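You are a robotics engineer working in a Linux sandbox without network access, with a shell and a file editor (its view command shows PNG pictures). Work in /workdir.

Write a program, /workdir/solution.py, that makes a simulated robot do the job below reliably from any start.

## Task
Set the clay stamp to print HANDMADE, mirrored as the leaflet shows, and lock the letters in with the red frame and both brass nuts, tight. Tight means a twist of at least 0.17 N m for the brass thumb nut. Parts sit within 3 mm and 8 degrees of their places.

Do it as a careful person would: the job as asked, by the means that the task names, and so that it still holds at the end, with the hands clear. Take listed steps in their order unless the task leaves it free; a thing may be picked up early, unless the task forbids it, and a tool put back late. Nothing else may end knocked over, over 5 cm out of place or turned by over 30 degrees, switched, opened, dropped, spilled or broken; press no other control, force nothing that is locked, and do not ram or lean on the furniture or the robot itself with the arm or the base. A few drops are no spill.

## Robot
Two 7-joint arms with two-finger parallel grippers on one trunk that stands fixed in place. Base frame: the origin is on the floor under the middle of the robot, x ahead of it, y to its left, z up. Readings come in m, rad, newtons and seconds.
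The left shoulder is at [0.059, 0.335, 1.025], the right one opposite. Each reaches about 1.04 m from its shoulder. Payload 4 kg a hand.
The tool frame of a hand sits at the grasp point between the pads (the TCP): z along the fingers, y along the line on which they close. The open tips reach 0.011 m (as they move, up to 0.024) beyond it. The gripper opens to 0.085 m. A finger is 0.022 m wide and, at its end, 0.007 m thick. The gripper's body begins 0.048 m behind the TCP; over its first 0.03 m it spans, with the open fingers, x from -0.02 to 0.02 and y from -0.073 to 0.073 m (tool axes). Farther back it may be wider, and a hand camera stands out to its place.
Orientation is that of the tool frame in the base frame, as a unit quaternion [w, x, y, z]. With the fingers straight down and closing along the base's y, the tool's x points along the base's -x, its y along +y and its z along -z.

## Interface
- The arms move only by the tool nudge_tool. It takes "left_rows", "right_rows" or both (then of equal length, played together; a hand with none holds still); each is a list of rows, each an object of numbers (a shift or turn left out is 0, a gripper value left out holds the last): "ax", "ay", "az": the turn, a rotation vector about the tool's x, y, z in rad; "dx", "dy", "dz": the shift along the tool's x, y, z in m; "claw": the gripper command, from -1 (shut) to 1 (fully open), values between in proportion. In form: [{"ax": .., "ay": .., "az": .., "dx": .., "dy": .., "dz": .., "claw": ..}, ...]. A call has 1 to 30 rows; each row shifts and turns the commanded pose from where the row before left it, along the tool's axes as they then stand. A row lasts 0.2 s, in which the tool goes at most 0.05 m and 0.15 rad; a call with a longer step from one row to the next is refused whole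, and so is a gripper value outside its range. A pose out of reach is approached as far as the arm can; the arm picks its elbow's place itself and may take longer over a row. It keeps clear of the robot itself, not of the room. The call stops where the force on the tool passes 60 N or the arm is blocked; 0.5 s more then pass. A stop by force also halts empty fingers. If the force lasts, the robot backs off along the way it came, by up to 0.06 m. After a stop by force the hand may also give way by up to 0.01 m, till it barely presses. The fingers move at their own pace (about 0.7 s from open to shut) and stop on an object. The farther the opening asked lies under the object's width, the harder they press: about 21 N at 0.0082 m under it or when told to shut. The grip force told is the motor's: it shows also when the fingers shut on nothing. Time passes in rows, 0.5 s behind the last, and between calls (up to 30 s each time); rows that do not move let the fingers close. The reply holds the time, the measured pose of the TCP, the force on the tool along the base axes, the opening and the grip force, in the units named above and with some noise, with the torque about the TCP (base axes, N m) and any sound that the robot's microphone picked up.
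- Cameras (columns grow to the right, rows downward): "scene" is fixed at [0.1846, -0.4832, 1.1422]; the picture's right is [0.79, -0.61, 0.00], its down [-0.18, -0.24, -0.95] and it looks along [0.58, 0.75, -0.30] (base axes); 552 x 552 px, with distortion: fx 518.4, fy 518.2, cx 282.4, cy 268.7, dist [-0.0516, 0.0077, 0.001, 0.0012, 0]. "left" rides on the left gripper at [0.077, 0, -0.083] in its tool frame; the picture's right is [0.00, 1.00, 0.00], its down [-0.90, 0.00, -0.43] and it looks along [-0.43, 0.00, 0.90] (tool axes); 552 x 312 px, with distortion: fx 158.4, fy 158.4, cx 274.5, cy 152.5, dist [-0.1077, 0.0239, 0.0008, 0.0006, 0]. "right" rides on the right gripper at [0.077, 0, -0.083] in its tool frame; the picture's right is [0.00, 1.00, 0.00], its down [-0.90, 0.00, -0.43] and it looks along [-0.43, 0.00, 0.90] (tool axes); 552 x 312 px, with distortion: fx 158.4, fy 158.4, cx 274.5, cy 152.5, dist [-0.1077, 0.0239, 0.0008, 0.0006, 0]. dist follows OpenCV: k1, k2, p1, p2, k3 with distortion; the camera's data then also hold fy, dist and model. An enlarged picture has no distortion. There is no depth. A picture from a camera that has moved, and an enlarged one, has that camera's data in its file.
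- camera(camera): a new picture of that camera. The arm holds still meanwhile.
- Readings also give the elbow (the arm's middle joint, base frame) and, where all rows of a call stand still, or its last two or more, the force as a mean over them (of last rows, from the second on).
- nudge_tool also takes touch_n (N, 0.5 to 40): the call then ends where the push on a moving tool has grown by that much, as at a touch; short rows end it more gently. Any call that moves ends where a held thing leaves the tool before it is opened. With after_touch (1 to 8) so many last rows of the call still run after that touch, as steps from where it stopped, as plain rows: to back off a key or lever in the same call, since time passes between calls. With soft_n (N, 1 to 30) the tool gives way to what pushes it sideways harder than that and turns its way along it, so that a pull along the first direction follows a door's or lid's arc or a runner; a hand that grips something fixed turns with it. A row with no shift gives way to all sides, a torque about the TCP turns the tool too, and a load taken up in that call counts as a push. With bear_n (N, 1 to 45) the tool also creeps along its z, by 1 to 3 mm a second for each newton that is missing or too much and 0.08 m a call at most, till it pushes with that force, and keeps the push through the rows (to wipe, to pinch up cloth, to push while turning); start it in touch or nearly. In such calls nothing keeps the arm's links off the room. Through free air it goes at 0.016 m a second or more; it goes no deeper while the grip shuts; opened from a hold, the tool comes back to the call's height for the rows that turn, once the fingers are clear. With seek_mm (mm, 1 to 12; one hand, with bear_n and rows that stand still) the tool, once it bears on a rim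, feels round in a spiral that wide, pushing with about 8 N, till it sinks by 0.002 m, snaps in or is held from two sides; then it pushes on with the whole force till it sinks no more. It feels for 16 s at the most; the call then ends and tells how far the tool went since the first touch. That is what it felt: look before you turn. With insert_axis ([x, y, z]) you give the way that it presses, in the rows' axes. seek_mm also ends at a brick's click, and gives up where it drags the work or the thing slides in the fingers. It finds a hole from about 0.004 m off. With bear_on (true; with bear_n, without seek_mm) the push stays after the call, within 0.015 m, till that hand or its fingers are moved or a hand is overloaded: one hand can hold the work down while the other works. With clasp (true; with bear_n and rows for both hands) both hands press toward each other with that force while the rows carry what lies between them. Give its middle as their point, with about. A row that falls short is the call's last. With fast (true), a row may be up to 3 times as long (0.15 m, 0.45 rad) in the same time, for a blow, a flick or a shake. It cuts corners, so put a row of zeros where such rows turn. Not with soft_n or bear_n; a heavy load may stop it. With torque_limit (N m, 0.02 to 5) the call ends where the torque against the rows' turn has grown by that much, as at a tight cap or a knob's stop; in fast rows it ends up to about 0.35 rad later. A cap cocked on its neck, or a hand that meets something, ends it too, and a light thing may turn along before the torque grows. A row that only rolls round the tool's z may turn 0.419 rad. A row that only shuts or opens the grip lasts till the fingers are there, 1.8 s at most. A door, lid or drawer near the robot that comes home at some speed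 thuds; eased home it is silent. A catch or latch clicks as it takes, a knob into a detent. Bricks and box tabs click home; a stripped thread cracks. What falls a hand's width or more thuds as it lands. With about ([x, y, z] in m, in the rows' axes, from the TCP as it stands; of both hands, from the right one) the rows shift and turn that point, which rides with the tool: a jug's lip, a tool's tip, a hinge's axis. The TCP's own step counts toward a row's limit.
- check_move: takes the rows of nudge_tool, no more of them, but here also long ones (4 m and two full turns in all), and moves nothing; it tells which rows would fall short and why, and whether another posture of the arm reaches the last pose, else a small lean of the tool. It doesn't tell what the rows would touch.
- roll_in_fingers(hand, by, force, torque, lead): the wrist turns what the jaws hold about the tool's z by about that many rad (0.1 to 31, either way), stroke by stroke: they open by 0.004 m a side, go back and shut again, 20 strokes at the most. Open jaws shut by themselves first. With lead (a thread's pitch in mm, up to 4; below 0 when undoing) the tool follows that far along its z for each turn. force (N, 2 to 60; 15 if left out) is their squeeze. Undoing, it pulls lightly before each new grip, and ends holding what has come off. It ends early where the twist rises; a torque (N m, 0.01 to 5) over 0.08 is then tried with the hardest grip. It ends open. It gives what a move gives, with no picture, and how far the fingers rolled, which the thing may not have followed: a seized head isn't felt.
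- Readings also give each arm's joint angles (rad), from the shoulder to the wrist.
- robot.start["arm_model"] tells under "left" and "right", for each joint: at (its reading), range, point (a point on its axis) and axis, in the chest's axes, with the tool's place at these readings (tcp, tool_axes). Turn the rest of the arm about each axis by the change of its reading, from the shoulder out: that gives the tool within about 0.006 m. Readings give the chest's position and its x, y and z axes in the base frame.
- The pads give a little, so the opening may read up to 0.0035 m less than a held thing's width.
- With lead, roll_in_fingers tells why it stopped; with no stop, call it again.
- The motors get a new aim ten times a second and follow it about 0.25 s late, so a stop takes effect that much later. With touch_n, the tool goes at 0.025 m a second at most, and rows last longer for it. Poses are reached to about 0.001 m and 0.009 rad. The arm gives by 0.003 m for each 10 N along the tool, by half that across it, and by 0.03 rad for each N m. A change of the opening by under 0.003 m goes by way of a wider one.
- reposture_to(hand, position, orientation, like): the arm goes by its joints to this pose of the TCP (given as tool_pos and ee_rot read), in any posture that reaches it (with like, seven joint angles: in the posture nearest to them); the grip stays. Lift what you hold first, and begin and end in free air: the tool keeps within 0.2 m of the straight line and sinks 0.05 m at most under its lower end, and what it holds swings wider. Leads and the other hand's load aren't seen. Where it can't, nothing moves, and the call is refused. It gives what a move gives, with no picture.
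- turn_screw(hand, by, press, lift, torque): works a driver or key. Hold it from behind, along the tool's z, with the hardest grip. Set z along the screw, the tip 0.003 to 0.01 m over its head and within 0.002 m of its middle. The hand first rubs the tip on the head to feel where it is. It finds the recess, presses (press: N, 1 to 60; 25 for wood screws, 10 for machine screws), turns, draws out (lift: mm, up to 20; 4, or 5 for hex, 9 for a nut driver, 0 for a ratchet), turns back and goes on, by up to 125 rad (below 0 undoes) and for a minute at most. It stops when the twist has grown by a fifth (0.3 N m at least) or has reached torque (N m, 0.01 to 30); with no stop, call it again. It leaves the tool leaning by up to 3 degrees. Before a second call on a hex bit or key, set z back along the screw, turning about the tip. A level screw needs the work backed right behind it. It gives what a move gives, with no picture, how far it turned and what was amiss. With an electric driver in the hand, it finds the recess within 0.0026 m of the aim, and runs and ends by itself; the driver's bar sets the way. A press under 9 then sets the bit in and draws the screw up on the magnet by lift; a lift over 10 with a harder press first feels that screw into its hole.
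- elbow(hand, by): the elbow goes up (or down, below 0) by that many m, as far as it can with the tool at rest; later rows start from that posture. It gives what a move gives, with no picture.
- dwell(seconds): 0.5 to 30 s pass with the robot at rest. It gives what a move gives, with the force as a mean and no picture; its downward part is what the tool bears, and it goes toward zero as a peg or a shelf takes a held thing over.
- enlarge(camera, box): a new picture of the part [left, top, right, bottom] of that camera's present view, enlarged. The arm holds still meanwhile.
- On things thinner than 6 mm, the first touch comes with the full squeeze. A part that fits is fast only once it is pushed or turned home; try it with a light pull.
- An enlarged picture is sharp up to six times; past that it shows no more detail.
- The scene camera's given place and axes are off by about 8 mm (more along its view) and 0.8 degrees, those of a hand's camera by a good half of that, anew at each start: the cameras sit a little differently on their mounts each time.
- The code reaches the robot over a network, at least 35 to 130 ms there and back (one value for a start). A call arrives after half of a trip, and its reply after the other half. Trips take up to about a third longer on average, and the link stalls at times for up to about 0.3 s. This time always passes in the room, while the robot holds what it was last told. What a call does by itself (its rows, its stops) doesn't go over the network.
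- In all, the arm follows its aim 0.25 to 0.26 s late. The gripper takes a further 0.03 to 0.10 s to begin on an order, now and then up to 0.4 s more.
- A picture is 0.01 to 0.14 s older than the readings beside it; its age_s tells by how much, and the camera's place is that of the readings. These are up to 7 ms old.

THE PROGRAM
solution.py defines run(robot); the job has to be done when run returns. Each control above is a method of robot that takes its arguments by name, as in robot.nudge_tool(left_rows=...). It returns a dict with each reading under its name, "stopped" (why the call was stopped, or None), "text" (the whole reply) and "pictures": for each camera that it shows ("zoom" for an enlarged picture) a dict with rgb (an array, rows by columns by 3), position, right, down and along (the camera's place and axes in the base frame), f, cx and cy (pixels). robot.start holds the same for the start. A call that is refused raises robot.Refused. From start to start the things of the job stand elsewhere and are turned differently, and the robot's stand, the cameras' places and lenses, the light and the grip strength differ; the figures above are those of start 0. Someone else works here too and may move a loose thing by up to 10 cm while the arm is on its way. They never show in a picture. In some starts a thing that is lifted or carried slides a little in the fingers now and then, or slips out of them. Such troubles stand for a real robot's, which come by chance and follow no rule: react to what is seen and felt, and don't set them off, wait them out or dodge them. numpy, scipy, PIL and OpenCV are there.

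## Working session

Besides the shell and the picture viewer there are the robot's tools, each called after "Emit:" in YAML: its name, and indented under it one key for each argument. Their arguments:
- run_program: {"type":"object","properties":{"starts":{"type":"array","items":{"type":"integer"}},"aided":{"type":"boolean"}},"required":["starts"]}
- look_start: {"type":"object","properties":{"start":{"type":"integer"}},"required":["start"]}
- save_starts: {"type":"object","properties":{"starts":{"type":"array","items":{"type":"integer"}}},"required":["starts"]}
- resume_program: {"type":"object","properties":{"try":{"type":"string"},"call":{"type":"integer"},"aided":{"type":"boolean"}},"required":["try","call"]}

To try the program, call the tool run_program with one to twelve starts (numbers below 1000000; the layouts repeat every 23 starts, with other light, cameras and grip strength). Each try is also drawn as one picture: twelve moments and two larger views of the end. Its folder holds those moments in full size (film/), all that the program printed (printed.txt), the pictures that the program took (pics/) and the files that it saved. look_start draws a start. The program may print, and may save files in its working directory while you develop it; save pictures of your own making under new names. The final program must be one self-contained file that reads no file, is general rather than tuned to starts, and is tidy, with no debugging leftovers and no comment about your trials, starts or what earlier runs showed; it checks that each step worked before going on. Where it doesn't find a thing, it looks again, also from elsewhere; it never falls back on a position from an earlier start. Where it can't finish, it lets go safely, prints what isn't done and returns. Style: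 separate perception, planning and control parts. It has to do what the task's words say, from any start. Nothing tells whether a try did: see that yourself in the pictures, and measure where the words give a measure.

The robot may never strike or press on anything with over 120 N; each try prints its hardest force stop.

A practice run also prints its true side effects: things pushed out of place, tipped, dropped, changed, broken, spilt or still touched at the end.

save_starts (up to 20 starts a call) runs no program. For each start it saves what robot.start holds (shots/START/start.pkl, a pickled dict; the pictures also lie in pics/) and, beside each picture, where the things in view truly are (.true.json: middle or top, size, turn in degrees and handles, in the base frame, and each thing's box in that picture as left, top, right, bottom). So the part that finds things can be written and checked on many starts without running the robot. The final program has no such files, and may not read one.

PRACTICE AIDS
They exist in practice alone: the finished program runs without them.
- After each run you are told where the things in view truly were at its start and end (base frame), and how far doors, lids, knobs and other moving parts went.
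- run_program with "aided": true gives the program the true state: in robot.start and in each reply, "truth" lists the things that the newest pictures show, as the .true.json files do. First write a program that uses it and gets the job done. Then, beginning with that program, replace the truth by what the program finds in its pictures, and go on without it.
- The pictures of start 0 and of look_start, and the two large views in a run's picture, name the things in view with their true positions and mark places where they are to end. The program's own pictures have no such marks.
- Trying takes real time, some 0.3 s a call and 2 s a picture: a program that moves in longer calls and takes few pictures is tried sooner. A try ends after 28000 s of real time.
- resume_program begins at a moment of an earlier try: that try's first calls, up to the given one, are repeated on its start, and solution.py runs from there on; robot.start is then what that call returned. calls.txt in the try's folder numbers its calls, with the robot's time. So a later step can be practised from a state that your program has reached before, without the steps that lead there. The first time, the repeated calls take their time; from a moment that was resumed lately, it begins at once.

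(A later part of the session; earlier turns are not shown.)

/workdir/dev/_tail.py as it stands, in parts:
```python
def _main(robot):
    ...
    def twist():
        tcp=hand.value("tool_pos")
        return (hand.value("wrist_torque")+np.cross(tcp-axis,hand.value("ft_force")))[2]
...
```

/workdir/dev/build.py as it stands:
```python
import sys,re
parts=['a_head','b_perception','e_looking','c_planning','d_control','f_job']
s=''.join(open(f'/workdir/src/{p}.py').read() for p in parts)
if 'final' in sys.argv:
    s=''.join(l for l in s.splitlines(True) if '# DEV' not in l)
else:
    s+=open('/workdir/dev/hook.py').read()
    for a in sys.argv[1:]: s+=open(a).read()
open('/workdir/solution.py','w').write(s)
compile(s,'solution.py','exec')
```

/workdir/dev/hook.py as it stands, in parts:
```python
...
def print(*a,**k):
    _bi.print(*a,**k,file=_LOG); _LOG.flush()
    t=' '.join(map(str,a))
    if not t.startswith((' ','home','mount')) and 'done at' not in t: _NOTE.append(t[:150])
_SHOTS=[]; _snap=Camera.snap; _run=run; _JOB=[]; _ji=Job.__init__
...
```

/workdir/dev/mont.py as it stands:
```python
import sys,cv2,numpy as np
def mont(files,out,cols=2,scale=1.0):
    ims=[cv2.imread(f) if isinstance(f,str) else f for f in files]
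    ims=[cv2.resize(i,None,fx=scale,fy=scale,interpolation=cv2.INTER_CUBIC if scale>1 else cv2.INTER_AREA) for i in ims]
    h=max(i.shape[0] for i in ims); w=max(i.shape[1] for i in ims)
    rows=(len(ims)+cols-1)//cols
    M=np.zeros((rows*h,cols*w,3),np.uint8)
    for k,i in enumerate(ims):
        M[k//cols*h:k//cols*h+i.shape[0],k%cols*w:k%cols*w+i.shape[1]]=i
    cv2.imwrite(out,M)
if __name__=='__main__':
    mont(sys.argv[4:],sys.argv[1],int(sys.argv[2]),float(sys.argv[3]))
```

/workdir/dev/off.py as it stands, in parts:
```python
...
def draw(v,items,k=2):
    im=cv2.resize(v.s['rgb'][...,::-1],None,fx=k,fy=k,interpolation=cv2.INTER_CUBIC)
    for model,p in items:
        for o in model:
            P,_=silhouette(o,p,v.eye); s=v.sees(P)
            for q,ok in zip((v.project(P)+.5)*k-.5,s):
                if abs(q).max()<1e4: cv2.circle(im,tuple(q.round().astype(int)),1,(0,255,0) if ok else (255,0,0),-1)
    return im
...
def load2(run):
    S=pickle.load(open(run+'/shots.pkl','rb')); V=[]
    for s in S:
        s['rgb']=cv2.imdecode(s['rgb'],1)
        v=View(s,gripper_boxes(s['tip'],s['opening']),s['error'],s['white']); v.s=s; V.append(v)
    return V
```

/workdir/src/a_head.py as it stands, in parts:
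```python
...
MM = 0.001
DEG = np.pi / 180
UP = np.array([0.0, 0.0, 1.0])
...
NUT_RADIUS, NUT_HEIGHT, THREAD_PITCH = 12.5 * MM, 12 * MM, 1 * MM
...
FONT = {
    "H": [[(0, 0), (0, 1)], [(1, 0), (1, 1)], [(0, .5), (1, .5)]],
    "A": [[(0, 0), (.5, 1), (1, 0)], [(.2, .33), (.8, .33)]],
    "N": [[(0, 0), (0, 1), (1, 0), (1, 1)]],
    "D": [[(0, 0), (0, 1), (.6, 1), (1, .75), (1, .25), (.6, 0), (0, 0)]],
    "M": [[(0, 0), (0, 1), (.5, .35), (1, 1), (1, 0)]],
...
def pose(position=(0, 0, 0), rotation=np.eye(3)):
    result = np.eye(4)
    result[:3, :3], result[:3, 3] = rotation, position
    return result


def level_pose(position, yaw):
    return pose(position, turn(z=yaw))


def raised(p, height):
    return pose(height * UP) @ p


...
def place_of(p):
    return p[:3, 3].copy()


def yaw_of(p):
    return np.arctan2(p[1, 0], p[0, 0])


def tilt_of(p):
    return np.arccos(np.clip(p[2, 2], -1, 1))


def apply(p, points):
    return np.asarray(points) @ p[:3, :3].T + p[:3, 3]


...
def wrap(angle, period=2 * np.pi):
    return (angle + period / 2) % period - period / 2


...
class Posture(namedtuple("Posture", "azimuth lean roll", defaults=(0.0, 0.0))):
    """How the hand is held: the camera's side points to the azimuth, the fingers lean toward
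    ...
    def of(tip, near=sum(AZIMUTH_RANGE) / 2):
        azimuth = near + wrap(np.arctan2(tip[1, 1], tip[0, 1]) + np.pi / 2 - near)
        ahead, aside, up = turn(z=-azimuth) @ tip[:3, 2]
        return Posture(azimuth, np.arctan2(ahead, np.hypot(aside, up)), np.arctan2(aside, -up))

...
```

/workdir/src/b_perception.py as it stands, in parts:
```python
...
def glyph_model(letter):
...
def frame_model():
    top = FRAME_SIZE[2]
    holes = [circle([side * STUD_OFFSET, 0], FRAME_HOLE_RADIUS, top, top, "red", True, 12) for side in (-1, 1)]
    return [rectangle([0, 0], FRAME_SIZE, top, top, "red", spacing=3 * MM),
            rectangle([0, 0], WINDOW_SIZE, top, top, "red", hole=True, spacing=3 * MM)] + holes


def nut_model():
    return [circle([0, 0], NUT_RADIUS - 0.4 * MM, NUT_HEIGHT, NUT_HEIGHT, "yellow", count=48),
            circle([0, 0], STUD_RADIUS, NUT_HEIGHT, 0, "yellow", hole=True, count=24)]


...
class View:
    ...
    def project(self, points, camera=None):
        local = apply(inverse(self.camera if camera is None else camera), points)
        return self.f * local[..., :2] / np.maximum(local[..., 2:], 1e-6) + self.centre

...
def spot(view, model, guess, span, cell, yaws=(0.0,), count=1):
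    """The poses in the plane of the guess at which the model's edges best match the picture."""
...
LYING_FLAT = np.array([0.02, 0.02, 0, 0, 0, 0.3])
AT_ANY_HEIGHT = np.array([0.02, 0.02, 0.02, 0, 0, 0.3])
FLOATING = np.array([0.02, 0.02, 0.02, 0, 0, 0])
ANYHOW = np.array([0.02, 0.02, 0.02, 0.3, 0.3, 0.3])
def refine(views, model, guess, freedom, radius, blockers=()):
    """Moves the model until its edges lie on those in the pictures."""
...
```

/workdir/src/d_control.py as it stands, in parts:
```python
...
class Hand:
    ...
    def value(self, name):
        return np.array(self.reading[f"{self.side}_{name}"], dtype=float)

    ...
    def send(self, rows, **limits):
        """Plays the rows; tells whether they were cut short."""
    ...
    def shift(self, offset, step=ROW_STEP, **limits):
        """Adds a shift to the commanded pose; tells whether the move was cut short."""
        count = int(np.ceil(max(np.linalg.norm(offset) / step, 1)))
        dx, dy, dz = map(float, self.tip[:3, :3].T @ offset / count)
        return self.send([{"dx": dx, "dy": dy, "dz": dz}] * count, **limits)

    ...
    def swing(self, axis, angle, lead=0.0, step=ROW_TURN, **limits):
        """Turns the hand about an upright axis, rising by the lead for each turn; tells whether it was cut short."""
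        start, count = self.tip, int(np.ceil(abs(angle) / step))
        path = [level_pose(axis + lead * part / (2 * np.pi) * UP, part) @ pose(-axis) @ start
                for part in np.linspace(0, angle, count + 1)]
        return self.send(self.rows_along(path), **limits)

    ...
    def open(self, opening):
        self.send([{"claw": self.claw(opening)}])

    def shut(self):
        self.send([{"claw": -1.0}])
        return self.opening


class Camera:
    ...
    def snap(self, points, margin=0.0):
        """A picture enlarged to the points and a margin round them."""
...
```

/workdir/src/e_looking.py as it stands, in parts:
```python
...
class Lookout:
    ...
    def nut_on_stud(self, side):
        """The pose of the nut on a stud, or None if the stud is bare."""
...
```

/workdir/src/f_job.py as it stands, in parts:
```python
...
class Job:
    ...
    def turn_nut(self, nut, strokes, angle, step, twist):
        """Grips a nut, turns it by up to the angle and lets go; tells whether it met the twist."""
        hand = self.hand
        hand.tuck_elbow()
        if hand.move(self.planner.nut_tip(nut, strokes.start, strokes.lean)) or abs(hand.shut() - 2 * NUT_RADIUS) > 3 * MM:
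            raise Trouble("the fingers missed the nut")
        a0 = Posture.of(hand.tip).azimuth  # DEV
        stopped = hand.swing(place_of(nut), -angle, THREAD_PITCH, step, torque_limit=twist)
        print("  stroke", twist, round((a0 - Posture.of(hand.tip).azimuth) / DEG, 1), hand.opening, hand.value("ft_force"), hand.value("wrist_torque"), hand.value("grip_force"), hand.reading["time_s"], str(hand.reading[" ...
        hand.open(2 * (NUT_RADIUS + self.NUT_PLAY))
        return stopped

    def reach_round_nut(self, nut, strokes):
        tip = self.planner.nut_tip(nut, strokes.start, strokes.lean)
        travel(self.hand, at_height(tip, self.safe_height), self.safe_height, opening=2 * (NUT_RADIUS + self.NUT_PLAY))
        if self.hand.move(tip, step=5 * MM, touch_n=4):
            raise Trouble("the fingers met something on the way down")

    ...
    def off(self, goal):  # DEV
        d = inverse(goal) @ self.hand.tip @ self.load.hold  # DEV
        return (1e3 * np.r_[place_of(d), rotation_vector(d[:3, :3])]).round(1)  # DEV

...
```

```bash
cd /workdir && grep -A22 "^  time_s: 655.8" runs/024_start9/log.txt | cut -c1-200 | grep -i -E "mean|torque|sound"; cat > /tmp/code.py <<'EOF'
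STOP_AT_TROUBLE=True
def twist(n=4):
    r=[]
    for k in range(n):
        if k: hand.send([{"dx":0.0}])
        r.append((hand.value("wrist_torque")+np.cross(hand.value("tool_pos")-axis,hand.value("ft_force")))[2])
    return np.array(r)
def truth():
    camera.snap(axis,0.03); T=_SHOTS[-1]['truth']
    print('  truth',[(t['name'][-6:],t['yaw']) for t in T if 'nut' in t['name'] or 'holder' in t['name']])
def stepper(a,n):
    for k in range(n):
        hand.swing(axis,a,THREAD_PITCH,1.5*DEG)
        snd=[l for l in hand.reading['text'].split('\n') if 'sound' in l or 'crack' in l]
        t=twist()
        print("  step",round(Posture.of(hand.tip).azimuth/DEG,1),t.mean().round(3),t.round(2),hand.value("ft_force"),hand.opening,snd)
        if k%4==3: truth()
for side in (-1,1):
    nut=lookout.nut_on_stud(side); axis=place_of(nut)
    strokes=planner.strokes(nut); strokes=strokes._replace(start=strokes.start-35*DEG)
    job.reach_round_nut(nut,strokes); hand.shut()
    print('  base',twist(6).round(2)); truth()
    hand.swing(axis,33*DEG,THREAD_PITCH); truth()
    stepper(-3*DEG,24)
    print(' ',hand.reading['text'].replace('\n',' ; '))
    for k in range(5):
        hand.open(0.036); hand.swing(axis,7*DEG); hand.shut(); print('  base',twist(6).round(2),hand.opening); truth()
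    hand.open(0.036); hand.shift(0.05*UP)
EOF
python3 dev/res.py 025_start2 "tightening the left" /tmp/code.py
```

```text
left_mean force: [-0.22, -0.16, 0.35]
left_wrist_torque: [0.09, 0.03, 0.1]
right_mean force: [-0.06, 0.33, 0.0]
right_wrist_torque: [-0.03, -0.03, -0.01]
call 518 of 616 ('tightening the left nut', 861.9)
```

Emit:
resume_program:
  try: "025_start2"
  call: 518
  aided: true

```text
start 2: the program ran to its end; ended at 1142 s after 340 calls; force stops 0; side effects: none; picture: runs/026_start2/film.png
truly, at the start (base frame, m): type holder middle [0.724, 0.092, 0.755], turned -89.0 degrees; letter h block middle [0.576, 0.132, 0.76], turned -87.0 degrees; letter a block middle [0.576, 0.182, 0.76], turned -94.0 degrees; letter n block middle [0.637, 0.232, 0.76], turned -88.0 degrees; letter d block middle [0.576, 0.032, 0.76], turned 94.0 degrees; letter m block middle [0.636, 0.082, 0.76], turned -92.0 degrees; letter a block middle [0.636, 0.032, 0.76], turned -85.0 degrees; letter d block middle [0.636, 0.182, 0.76], turned 87.0 degrees; letter e block middle [0.576, 0.082, 0.76], turned -93.0 degrees; clamp frame middle [0.819, 0.046, 0.756], turned -84.0 degrees; brass thumb nut middle [0.813, 0.222, 0.746], turned -94.0 degrees; brass thumb nut middle [0.742, -0.114, 0.746], turned -90.0 degrees; letter t block middle [0.577, 0.232, 0.76], turned -95.0 degrees; letter k block middle [0.636, 0.132, 0.76], turned -86.0 degrees; type tray middle [0.606, 0.132, 0.745], turned -90.0 degrees; brush carton middle [0.64, -0.218, 0.749], turned -2.0 degrees
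truly, at the end (base frame, m): type holder middle [0.725, 0.09, 0.755], turned -90.0 degrees; letter h block middle [0.725, 0.024, 0.763], turned -91.0 degrees; letter a block middle [0.725, 0.119, 0.763], turned -90.0 degrees; letter n block middle [0.725, 0.062, 0.763], turned -90.0 degrees; letter d block middle [0.725, 0.081, 0.763], turned -89.0 degrees; letter m block middle [0.725, 0.1, 0.763], turned -90.0 degrees; letter a block middle [0.725, 0.043, 0.763], turned -90.0 degrees; letter d block middle [0.725, 0.138, 0.763], turned -90.0 degrees; letter e block middle [0.724, 0.157, 0.763], turned -89.0 degrees; clamp frame middle [0.725, 0.091, 0.756], turned -89.0 degrees; brass thumb nut middle [0.724, 0.202, 0.764], turned -128.0 degrees; brass thumb nut middle [0.725, -0.022, 0.764], turned -112.0 degrees; frame rest middle [0.818, 0.046, 0.747], turned -84.0 degrees; letter k block middle [0.636, 0.132, 0.76], turned -86.0 degrees; type tray middle [0.606, 0.132, 0.745], turned -90.0 degrees; trinket dish middle [0.765, -0.215, 0.75], turned -90.0 degrees
truly, parts that move: brown mailer left inner wall turns from 90 (shut) to 0 (open) degrees: 0 at the start, 0 to 0 on the way, 0 at the end
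 elbow 0.2589
```

```bash
cd /workdir; cut -c1-170 runs/026_start2/log.txt | grep -v "^   \["
```

```text
  end [0.2 0.4 0. ] -89.37 0.72 0.85 69
  stud 0.97
  nut on stud [ 0.2  0.2 -0.7] 0.83
   tuck [0.344  0.1145 1.2461] [0.359  0.1796 1.2764] 873.6 None
  base [-0.03 -0.05 -0.01 -0.05  0.01 -0.04]
  truth [('holder', -89.0), ('mb nut', -101.0), ('mb nut', -91.0)]
  truth [('holder', -89.0), ('mb nut', -67.0), ('mb nut', -91.0)]
  step 128.8 -0.005 [ 0.04 -0.02 -0.04  0.01] [-1.   2.5  3.9] 0.0244 []
  step 125.7 0.009 [ 0.03 -0.   -0.01  0.02] [-0.7  1.6  3.2] 0.0244 []
  step 123.0 -0.009 [-0.01  0.02 -0.04 -0.  ] [0.2 1.5 3. ] 0.0244 []
  step 119.5 0.019 [0.02 0.03 0.01 0.02] [0.5 1.1 2.2] 0.0244 []
  truth [('holder', -89.0), ('mb nut', -79.0), ('mb nut', -91.0)]
  step 116.8 0.009 [ 0.05  0.02  0.02 -0.05] [1.6 1.4 1.9] 0.0244 []
  step 113.9 -0.012 [-0.   -0.01 -0.03 -0.  ] [-0.8  2.   3.6] 0.0244 []
  step 110.8 0.02 [ 0.04  0.01 -0.    0.04] [0.2 3.4 3.3] 0.0244 []
  step 107.6 0.016 [0.03 0.02 0.01 0.01] [2.6 1.7 2. ] 0.0244 []
  truth [('holder', -89.0), ('mb nut', -90.0), ('mb nut', -91.0)]
  step 104.8 0.006 [ 0.07  0.02 -0.05 -0.01] [2.1 2.1 2.2] 0.0244 []
  step 101.9 0.03 [0.07 0.04 0.01 0.01] [-0.5  2.7  4.2] 0.0244 []
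  step 98.8 0.038 [0.08 0.01 0.05 0.02] [0.1 3.1 3. ] 0.0244 []
  step 95.7 -0.008 [ 0.03 -0.01 -0.02 -0.03] [ 0.  -0.1  1.5] 0.0244 []
  truth [('holder', -89.0), ('mb nut', -101.0), ('mb nut', -91.0)]
  step 92.8 0.034 [ 0.13 -0.01 -0.01  0.03] [-3.3  0.1  1.8] 0.0244 []
  step 89.8 0.068 [0.15 0.06 0.03 0.04] [1.3 1.9 2.7] 0.0244 []
  step 86.9 0.068 [0.14 0.05 0.06 0.03] [0.9 2.2 3.4] 0.024 []
  step 83.8 0.137 [0.24 0.18 0.07 0.06] [0.3 1.  3.2] 0.024 []
  truth [('holder', -89.0), ('mb nut', -112.0), ('mb nut', -91.0)]
  step 80.8 0.132 [ 0.26  0.17 -0.    0.1 ] [0.3 0.1 0. ] 0.024 []
  step 77.9 0.156 [0.19 0.18 0.12 0.13] [-0.3  0.8  0.6] 0.024 []
  step 75.0 0.141 [0.21 0.19 0.12 0.05] [ 2.4  3.7 -0.9] 0.024 []
  step 71.9 0.201 [0.38 0.22 0.13 0.08] [0.2 2.2 0.7] 0.0247 []
  truth [('holder', -89.0), ('mb nut', -121.0), ('mb nut', -91.0)]
  step 69.0 0.21 [0.35 0.29 0.11 0.1 ] [0.6 3.3 0. ] 0.0247 []
  step 66.1 0.239 [0.37 0.23 0.26 0.1 ] [ 3.3  2.6 -1.2] 0.0247 []
  step 63.1 0.258 [0.34 0.25 0.29 0.15] [ 0.2 -0.1 -0.1] 0.0247 []
  step 60.0 0.23 [0.37 0.4  0.09 0.06] [ 1.3  0.4 -0.7] 0.0248 []
  truth [('holder', -89.0), ('mb nut', -128.0), ('mb nut', -91.0)]
  time_s: 967.3 ; left_tool_pos: [0.724, 0.2034, 0.7841] ; left_ee_rot: [-0.001, 0.866, 0.5, 0.006] ; left_ft_force: [1.3, 0.4, -0.7] ; left_mean force: [0.59, -0.12, 0.6
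  base [ 0.06 -0.02  0.09 -0.04 -0.04  0.05] 0.0238
  truth [('holder', -89.0), ('mb nut', -128.0), ('mb nut', -91.0)]
  base [-0.01 -0.05 -0.05 -0.06 -0.01  0.01] 0.0251
  truth [('holder', -89.0), ('mb nut', -128.0), ('mb nut', -91.0)]
  base [ 0.08 -0.04 -0.09 -0.11  0.01  0.01] 0.0246
  truth [('holder', -89.0), ('mb nut', -128.0), ('mb nut', -91.0)]
  base [-0.07  0.02 -0.04  0.11 -0.02 -0.  ] 0.0247
  truth [('holder', -89.0), ('mb nut', -128.0), ('mb nut', -91.0)]
  base [ 0.05  0.09 -0.01  0.06  0.09  0.1 ] 0.0243
  truth [('holder', -89.0), ('mb nut', -128.0), ('mb nut', -91.0)]
  end [ 0.1 -0.1  0. ] -89.21 0.58 0.83 59
  stud 0.97
  nut on stud [-0.6 -0.1 -0.6] 0.83
  base [-0.04 -0.02 -0.03 -0.01 -0.01 -0.  ]
  truth [('holder', -89.0), ('mb nut', -128.0), ('mb nut', -91.0)]
  truth [('holder', -89.0), ('mb nut', -128.0), ('mb nut', -58.0)]
  step 27.0 -0.017 [ 0.01 -0.02 -0.04 -0.02] [-0.3  1.9  1.4] 0.0248 []
  step 24.0 -0.006 [ 0.   -0.   -0.02 -0.01] [0.2 3.8 1.3] 0.0248 []
  step 20.8 -0.008 [-0.    0.01  0.01 -0.05] [-0.7  2.8  1. ] 0.0248 []
  step 18.1 0.016 [ 0.    0.02 -0.    0.05] [-1.   2.7  1.3] 0.0248 []
  truth [('holder', -89.0), ('mb nut', -128.0), ('mb nut', -69.0)]
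  step 15.1 -0.004 [ 0.   -0.05 -0.    0.03] [-1.1  2.   0.4] 0.0248 []
  step 11.9 0.008 [-0.02 -0.01  0.02  0.03] [-0.5  3.7  1.7] 0.0248 []
  step 9.3 0.01 [ 0.01  0.07 -0.01 -0.03] [-1.2  3.8  0.8] 0.0248 []
  step 6.2 0.028 [0.04 0.04 0.02 0.03] [-2.   4.3  0.1] 0.0248 []
  truth [('holder', -89.0), ('mb nut', -128.0), ('mb nut', -81.0)]
  step 3.3 0.022 [0.03 0.04 0.01 0.01] [-3.7  4.3  1. ] 0.0248 []
  step 0.2 0.111 [0.16 0.1  0.06 0.12] [-2.3  3.5  0.6] 0.0248 []
  step -3.1 0.018 [ 0.14 -0.08  0.03 -0.02] [-2.3  4.1  1.6] 0.0248 []
  step -5.8 0.053 [ 0.16 -0.05  0.19 -0.09] [-1.1  2.7 -0.3] 0.0248 []
  truth [('holder', -89.0), ('mb nut', -128.0), ('mb nut', -91.0)]
  step -9.0 0.049 [ 0.16 -0.05 -0.04  0.13] [-2.9  5.4  1.9] 0.0248 []
  step -11.9 0.011 [ 0.12 -0.03 -0.09  0.05] [0.6 4.1 0.3] 0.0244 []
  step -14.9 -0.014 [ 0.1  -0.14  0.09 -0.12] [ 1.5  1.9 -0.7] 0.0244 []
  step -17.9 0.045 [ 0.08  0.07  0.19 -0.16] [ 1.4  3.7 -0.2] 0.0244 []
  truth [('holder', -89.0), ('mb nut', -128.0), ('mb nut', -95.0)]
  step -20.8 0.098 [0.12 0.13 0.1  0.03] [1.9 2.2 0.5] 0.0239 []
  step -23.8 0.133 [ 0.25  0.22  0.14 -0.08] [ 1.7  2.2 -0.4] 0.0239 []
  step -26.9 0.11 [0.22 0.07 0.08 0.07] [1.6 2.6 0.2] 0.0239 []
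  step -29.5 0.086 [0.15 0.   0.   0.19] [0.  3.7 0.4] 0.0246 []
  truth [('holder', -89.0), ('mb nut', -128.0), ('mb nut', -103.0)]
  step -32.5 0.306 [0.37 0.4  0.23 0.22] [0.8 4.5 0.3] 0.0246 []
  step -35.8 0.101 [0.25 0.11 0.04 0.01] [-0.5  0.1  0.1] 0.0246 []
  step -38.9 0.157 [0.3  0.07 0.14 0.12] [0.8 0.  0.2] 0.0246 []
  step -41.7 0.17 [0.19 0.28 0.03 0.17] [-0.2  2.1  0.1] 0.0246 []
  truth [('holder', -90.0), ('mb nut', -128.0), ('mb nut', -113.0)]
  time_s: 1103.3 ; left_tool_pos: [0.7232, -0.0197, 0.7845] ; left_ee_rot: [0.047, 0.926, -0.353, 0.124] ; left_ft_force: [-0.2, 2.1, 0.1] ; left_mean force: [-0.84, 2.31
  base [-0.07 -0.02 -0.02 -0.13 -0.07  0.01] 0.0244
  truth [('holder', -90.0), ('mb nut', -128.0), ('mb nut', -113.0)]
  base [-0.    0.08 -0.03 -0.02  0.07 -0.1 ] 0.0248
  truth [('holder', -90.0), ('mb nut', -128.0), ('mb nut', -112.0)]
  base [ 0.07 -0.09  0.01  0.12 -0.05  0.04] 0.0248
  truth [('holder', -90.0), ('mb nut', -128.0), ('mb nut', -112.0)]
  base [-0.01  0.1  -0.05  0.1   0.05  0.03] 0.0248
  truth [('holder', -90.0), ('mb nut', -128.0), ('mb nut', -112.0)]
  base [ 0.02  0.05 -0.06 -0.03 -0.04  0.04] 0.0238
  truth [('holder', -90.0), ('mb nut', -128.0), ('mb nut', -112.0)]
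```

```bash
cd /workdir && cat > dev/t12.py <<'EOF'
from off import *
import glob
np.set_printoptions(precision=2)
R={}; ims={}
for s in sorted(glob.glob('runs/025_start*')):
    V=load2(s)
    for i,v in enumerate(V):
        if v.s['tag']!='measure_held' or V[i-1].s['tag']!='inspect_block': continue
        tip=v.s['tip']
        t=min(v.s['truth'],key=lambda t: np.linalg.norm(np.array(t.get('centre',[9,9,9]))-place_of(tip)))
        if 'letter' not in t['name']: continue
        L=t['name'].split()[1].upper(); g=level_pose([*t['centre'][:2],.7447],t['yaw']*DEG)
        (_,r),=spot(v,glyph_model(L),g,6*MM,.4*MM)
        f=refine([v],glyph_model(L),r,LYING_FLAT,MM)
        f3=refine([v],glyph_model(L),f.pose,AT_ANY_HEIGHT,MM)
        R.setdefault(L,[]).append((place_of(f3.pose)[2]-.7447)*1e3)
        if L not in ims and abs(Posture.of(tip).lean-25*DEG)<.05:
            im=draw(v,[(glyph_model(L),f.pose)],3); c=(v.project(apply(f.pose,[0,0,.03]))*3).astype(int)
            ims[L]=cv2.getRectSubPix(im,(520,520),tuple(map(float,c)))
for L in R: print(L,np.array(R[L]))
mont(list(ims.values()),'pics/m1.png',3,1)
EOF
python3 dev/t12.py
```

```text
H [-1.55 -0.24 -1.71 -1.49 -1.03 -1.67]
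A [3.67 5.27 4.52 4.46 5.51 5.33 4.53 6.24]
N [-1.38 -1.85 -0.97 -2.07]
D [-0.28 -0.16 -0.43 -1.08 -0.86 -1.02]
M [-1.72 -1.63 -2.22]
E [-1.73 -2.11 -1.76]
```

View /workdir/pics/m1.png

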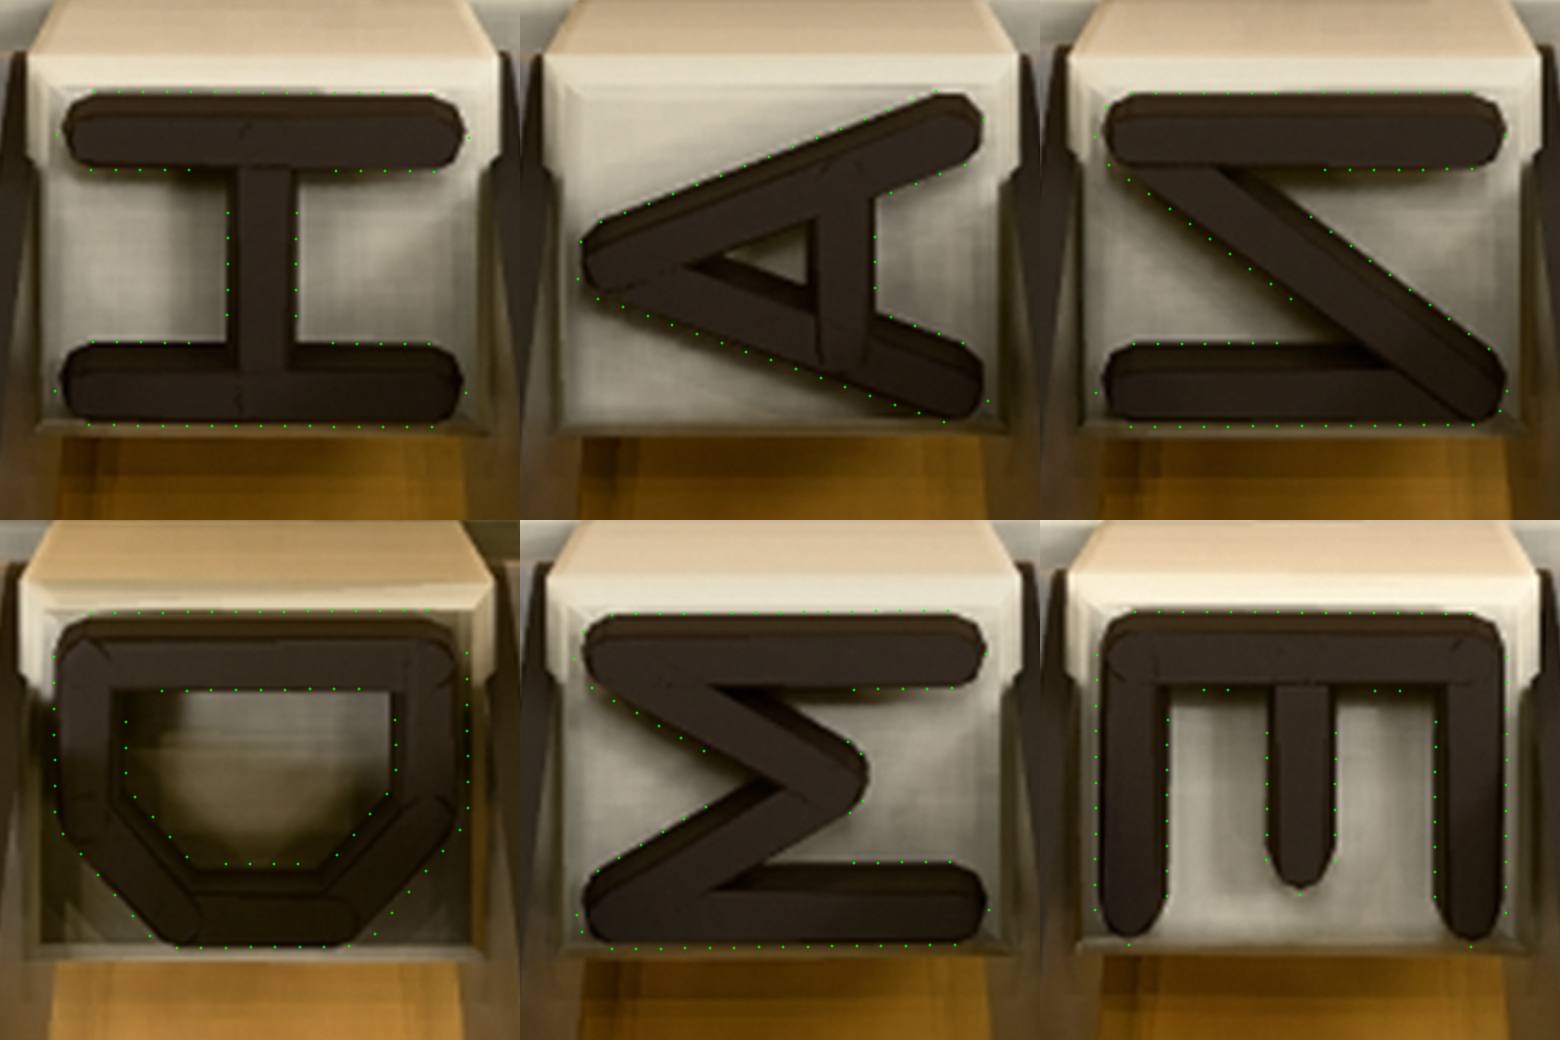

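```bash
cd /workdir && cat > dev/t13.py <<'EOF'
from off import *
import off,glob
np.set_printoptions(precision=1)
RUNS=[load2(s) for s in sorted(glob.glob('runs/025_start*'))]
def ev(only=None,show=False):
    E={}
    for V in RUNS:
        for i,v in enumerate(V):
            if v.s['tag']!='measure_held': continue
            tip=v.s['tip']
            t=min([t for t in v.s['truth'] if any(k in t['name'] for k in('letter','nut','clamp'))],key=lambda t: np.linalg.norm(np.array(t.get('centre',[9,9,9]))-place_of(tip)))
            if 'letter' in t['name']: L=t['name'].split()[1].upper(); m=glyph_model(L); h=.01525; fr=FLOATING; rad=MM
            elif 'nut' in t['name']: L='nut'; m=nut_model(); h=.006; fr=FLOATING; rad=MM
            else: L='frame'; m=frame_model(); h=.0025; fr=ANYHOW; rad=3*MM
            if only and L not in only: continue
            g=level_pose(np.array(t['centre'])-[0,0,h],t['yaw']*DEG)
            if L!='nut': g=g@level_pose([0,0,0],wrap(Posture.of(tip).azimuth-yaw_of(g),np.pi/2))
            out=[]
            for dz in (0,4*MM):
                (_,r),=spot(v,m,raised(g,dz),6*MM,.4*MM)
                f=refine([v],m,refine([v],m,r,fr,rad).pose,fr,MM); out.append((f.pose[2,3]-g[2,3])*1e3)
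            E.setdefault(L,[]).append(out+[f.agreement,tilt_of(f.pose)/DEG])
    for L in E:
        e=np.array(E[L]); print(L,len(e),'mean',e.mean(0).round(2),'sd',e.std(0).round(2), e[:,1] if show else '')
ev(show=True)
for c in (.28,.3,.32):
  for r in (1.3,1.4):
    off.FONT['A'][1]=[(c*.55,c),(1-c*.55,c)]; off.STROKE_RADIUS=r*MM; glyph_model.cache_clear(); print(c,r); ev('AHE')
EOF
python3 dev/t13.py
```

```text
H 18 mean [-1.4 -1.4  1.   0. ] sd [1.6 1.6 0.1 0. ] [-2.6 -2.2 -1.5 -1.3 -0.8 -0.8 -2.8  5.  -1.9 -1.5 -2.1 -1.6 -2.1 -1.1 -1.7 -1.7 -2.4 -1.9]
A 24 mean [5.1 5.1 0.8 0. ] sd [1.9 1.9 0.1 0. ] [-2.5  4.7  5.2  4.5  6.   5.1  2.8  6.1  4.7  5.4  4.1  5.3  4.4  6.4  5.2  4.6  6.6  5.9  5.   5.7  5.8  6.7  7.4  7. ]
N 12 mean [-2.2 -2.2  1.   0. ] sd [0.6 0.6 0.  0. ] [-2.4 -2.5 -1.2 -2.9 -2.6 -2.  -1.9 -1.1 -1.5 -3.1 -2.4 -2.2]
D 18 mean [-2.1 -0.2  0.9  0. ] sd [0.8 4.2 0.2 0. ] [-0.  -3.  -1.9 -0.2 -2.5 -2.8 -1.3 -2.4 -3.1 -1.1  9.6 -2.7 -2.1  9.4 -2.2 -2.1  8.  -2.4]
M 9 mean [-2.3 -2.3  0.9  0. ] sd [0.3 0.3 0.  0. ] [-1.8 -2.5 -2.4 -2.7 -2.  -2.6 -2.2 -2.3 -2.4]
E 9 mean [-2.5 -2.5  1.   0. ] sd [0.4 0.4 0.  0. ] [-2.7 -2.1 -2.2 -3.1 -2.3 -2.8 -2.8 -1.7 -2.6]
frame 6 mean [-2.3 -2.3  1.   3.4] sd [2.9 2.9 0.  2. ] [-4.6 -0.8 -0.3 -7.7  0.6 -1.2]
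nut 8 mean [-3.2 -3.2  0.6  0. ] sd [1.1 1.1 0.1 0. ] [-4.  -4.9 -2.9 -4.3 -2.9 -1.1 -2.8 -2.6]
0.28 1.3
H 18 mean [-0.2 -0.2  1.   0. ] sd [1.8 1.8 0.  0. ] 
A 24 mean [3.9 3.9 0.9 0. ] sd [0.8 0.8 0.  0. ] 
E 9 mean [-1.5  0.5  0.9  0. ] sd [0.4 5.6 0.1 0. ] 
0.28 1.4
H 18 mean [-1.4 -1.4  1.   0. ] sd [1.6 1.6 0.1 0. ] 
A 24 mean [1.3 1.3 0.9 0. ] sd [0.8 0.8 0.  0. ] 
E 9 mean [-2.5 -2.5  1.   0. ] sd [0.4 0.4 0.  0. ] 
0.3 1.3
H 18 mean [-0.2 -0.2  1.   0. ] sd [1.8 1.8 0.  0. ] 
A 24 mean [5.7 5.7 0.9 0. ] sd [0.9 0.9 0.  0. ] 
E 9 mean [-1.5  0.5  0.9  0. ] sd [0.4 5.6 0.1 0. ] 
0.3 1.4
H 18 mean [-1.4 -1.4  1.   0. ] sd [1.6 1.6 0.1 0. ] 
A 24 mean [3.1 3.1 0.9 0. ] sd [0.9 0.9 0.  0. ] 
E 9 mean [-2.5 -2.5  1.   0. ] sd [0.4 0.4 0.  0. ] 
0.32 1.3
H 18 mean [-0.2 -0.2  1.   0. ] sd [1.8 1.8 0.  0. ] 
A 24 mean [6.9 6.9 0.9 0. ] sd [1.8 1.8 0.1 0. ] 
E 9 mean [-1.5  0.5  0.9  0. ] sd [0.4 5.6 0.1 0. ] 
0.32 1.4
H 18 mean [-1.4 -1.4  1.   0. ] sd [1.6 1.6 0.1 0. ] 
A 24 mean [4.  4.  0.9 0. ] sd [1.7 1.7 0.  0. ] 
E 9 mean [-2.5 -2.5  1.   0. ] sd [0.4 0.4 0.  0. ] 
```

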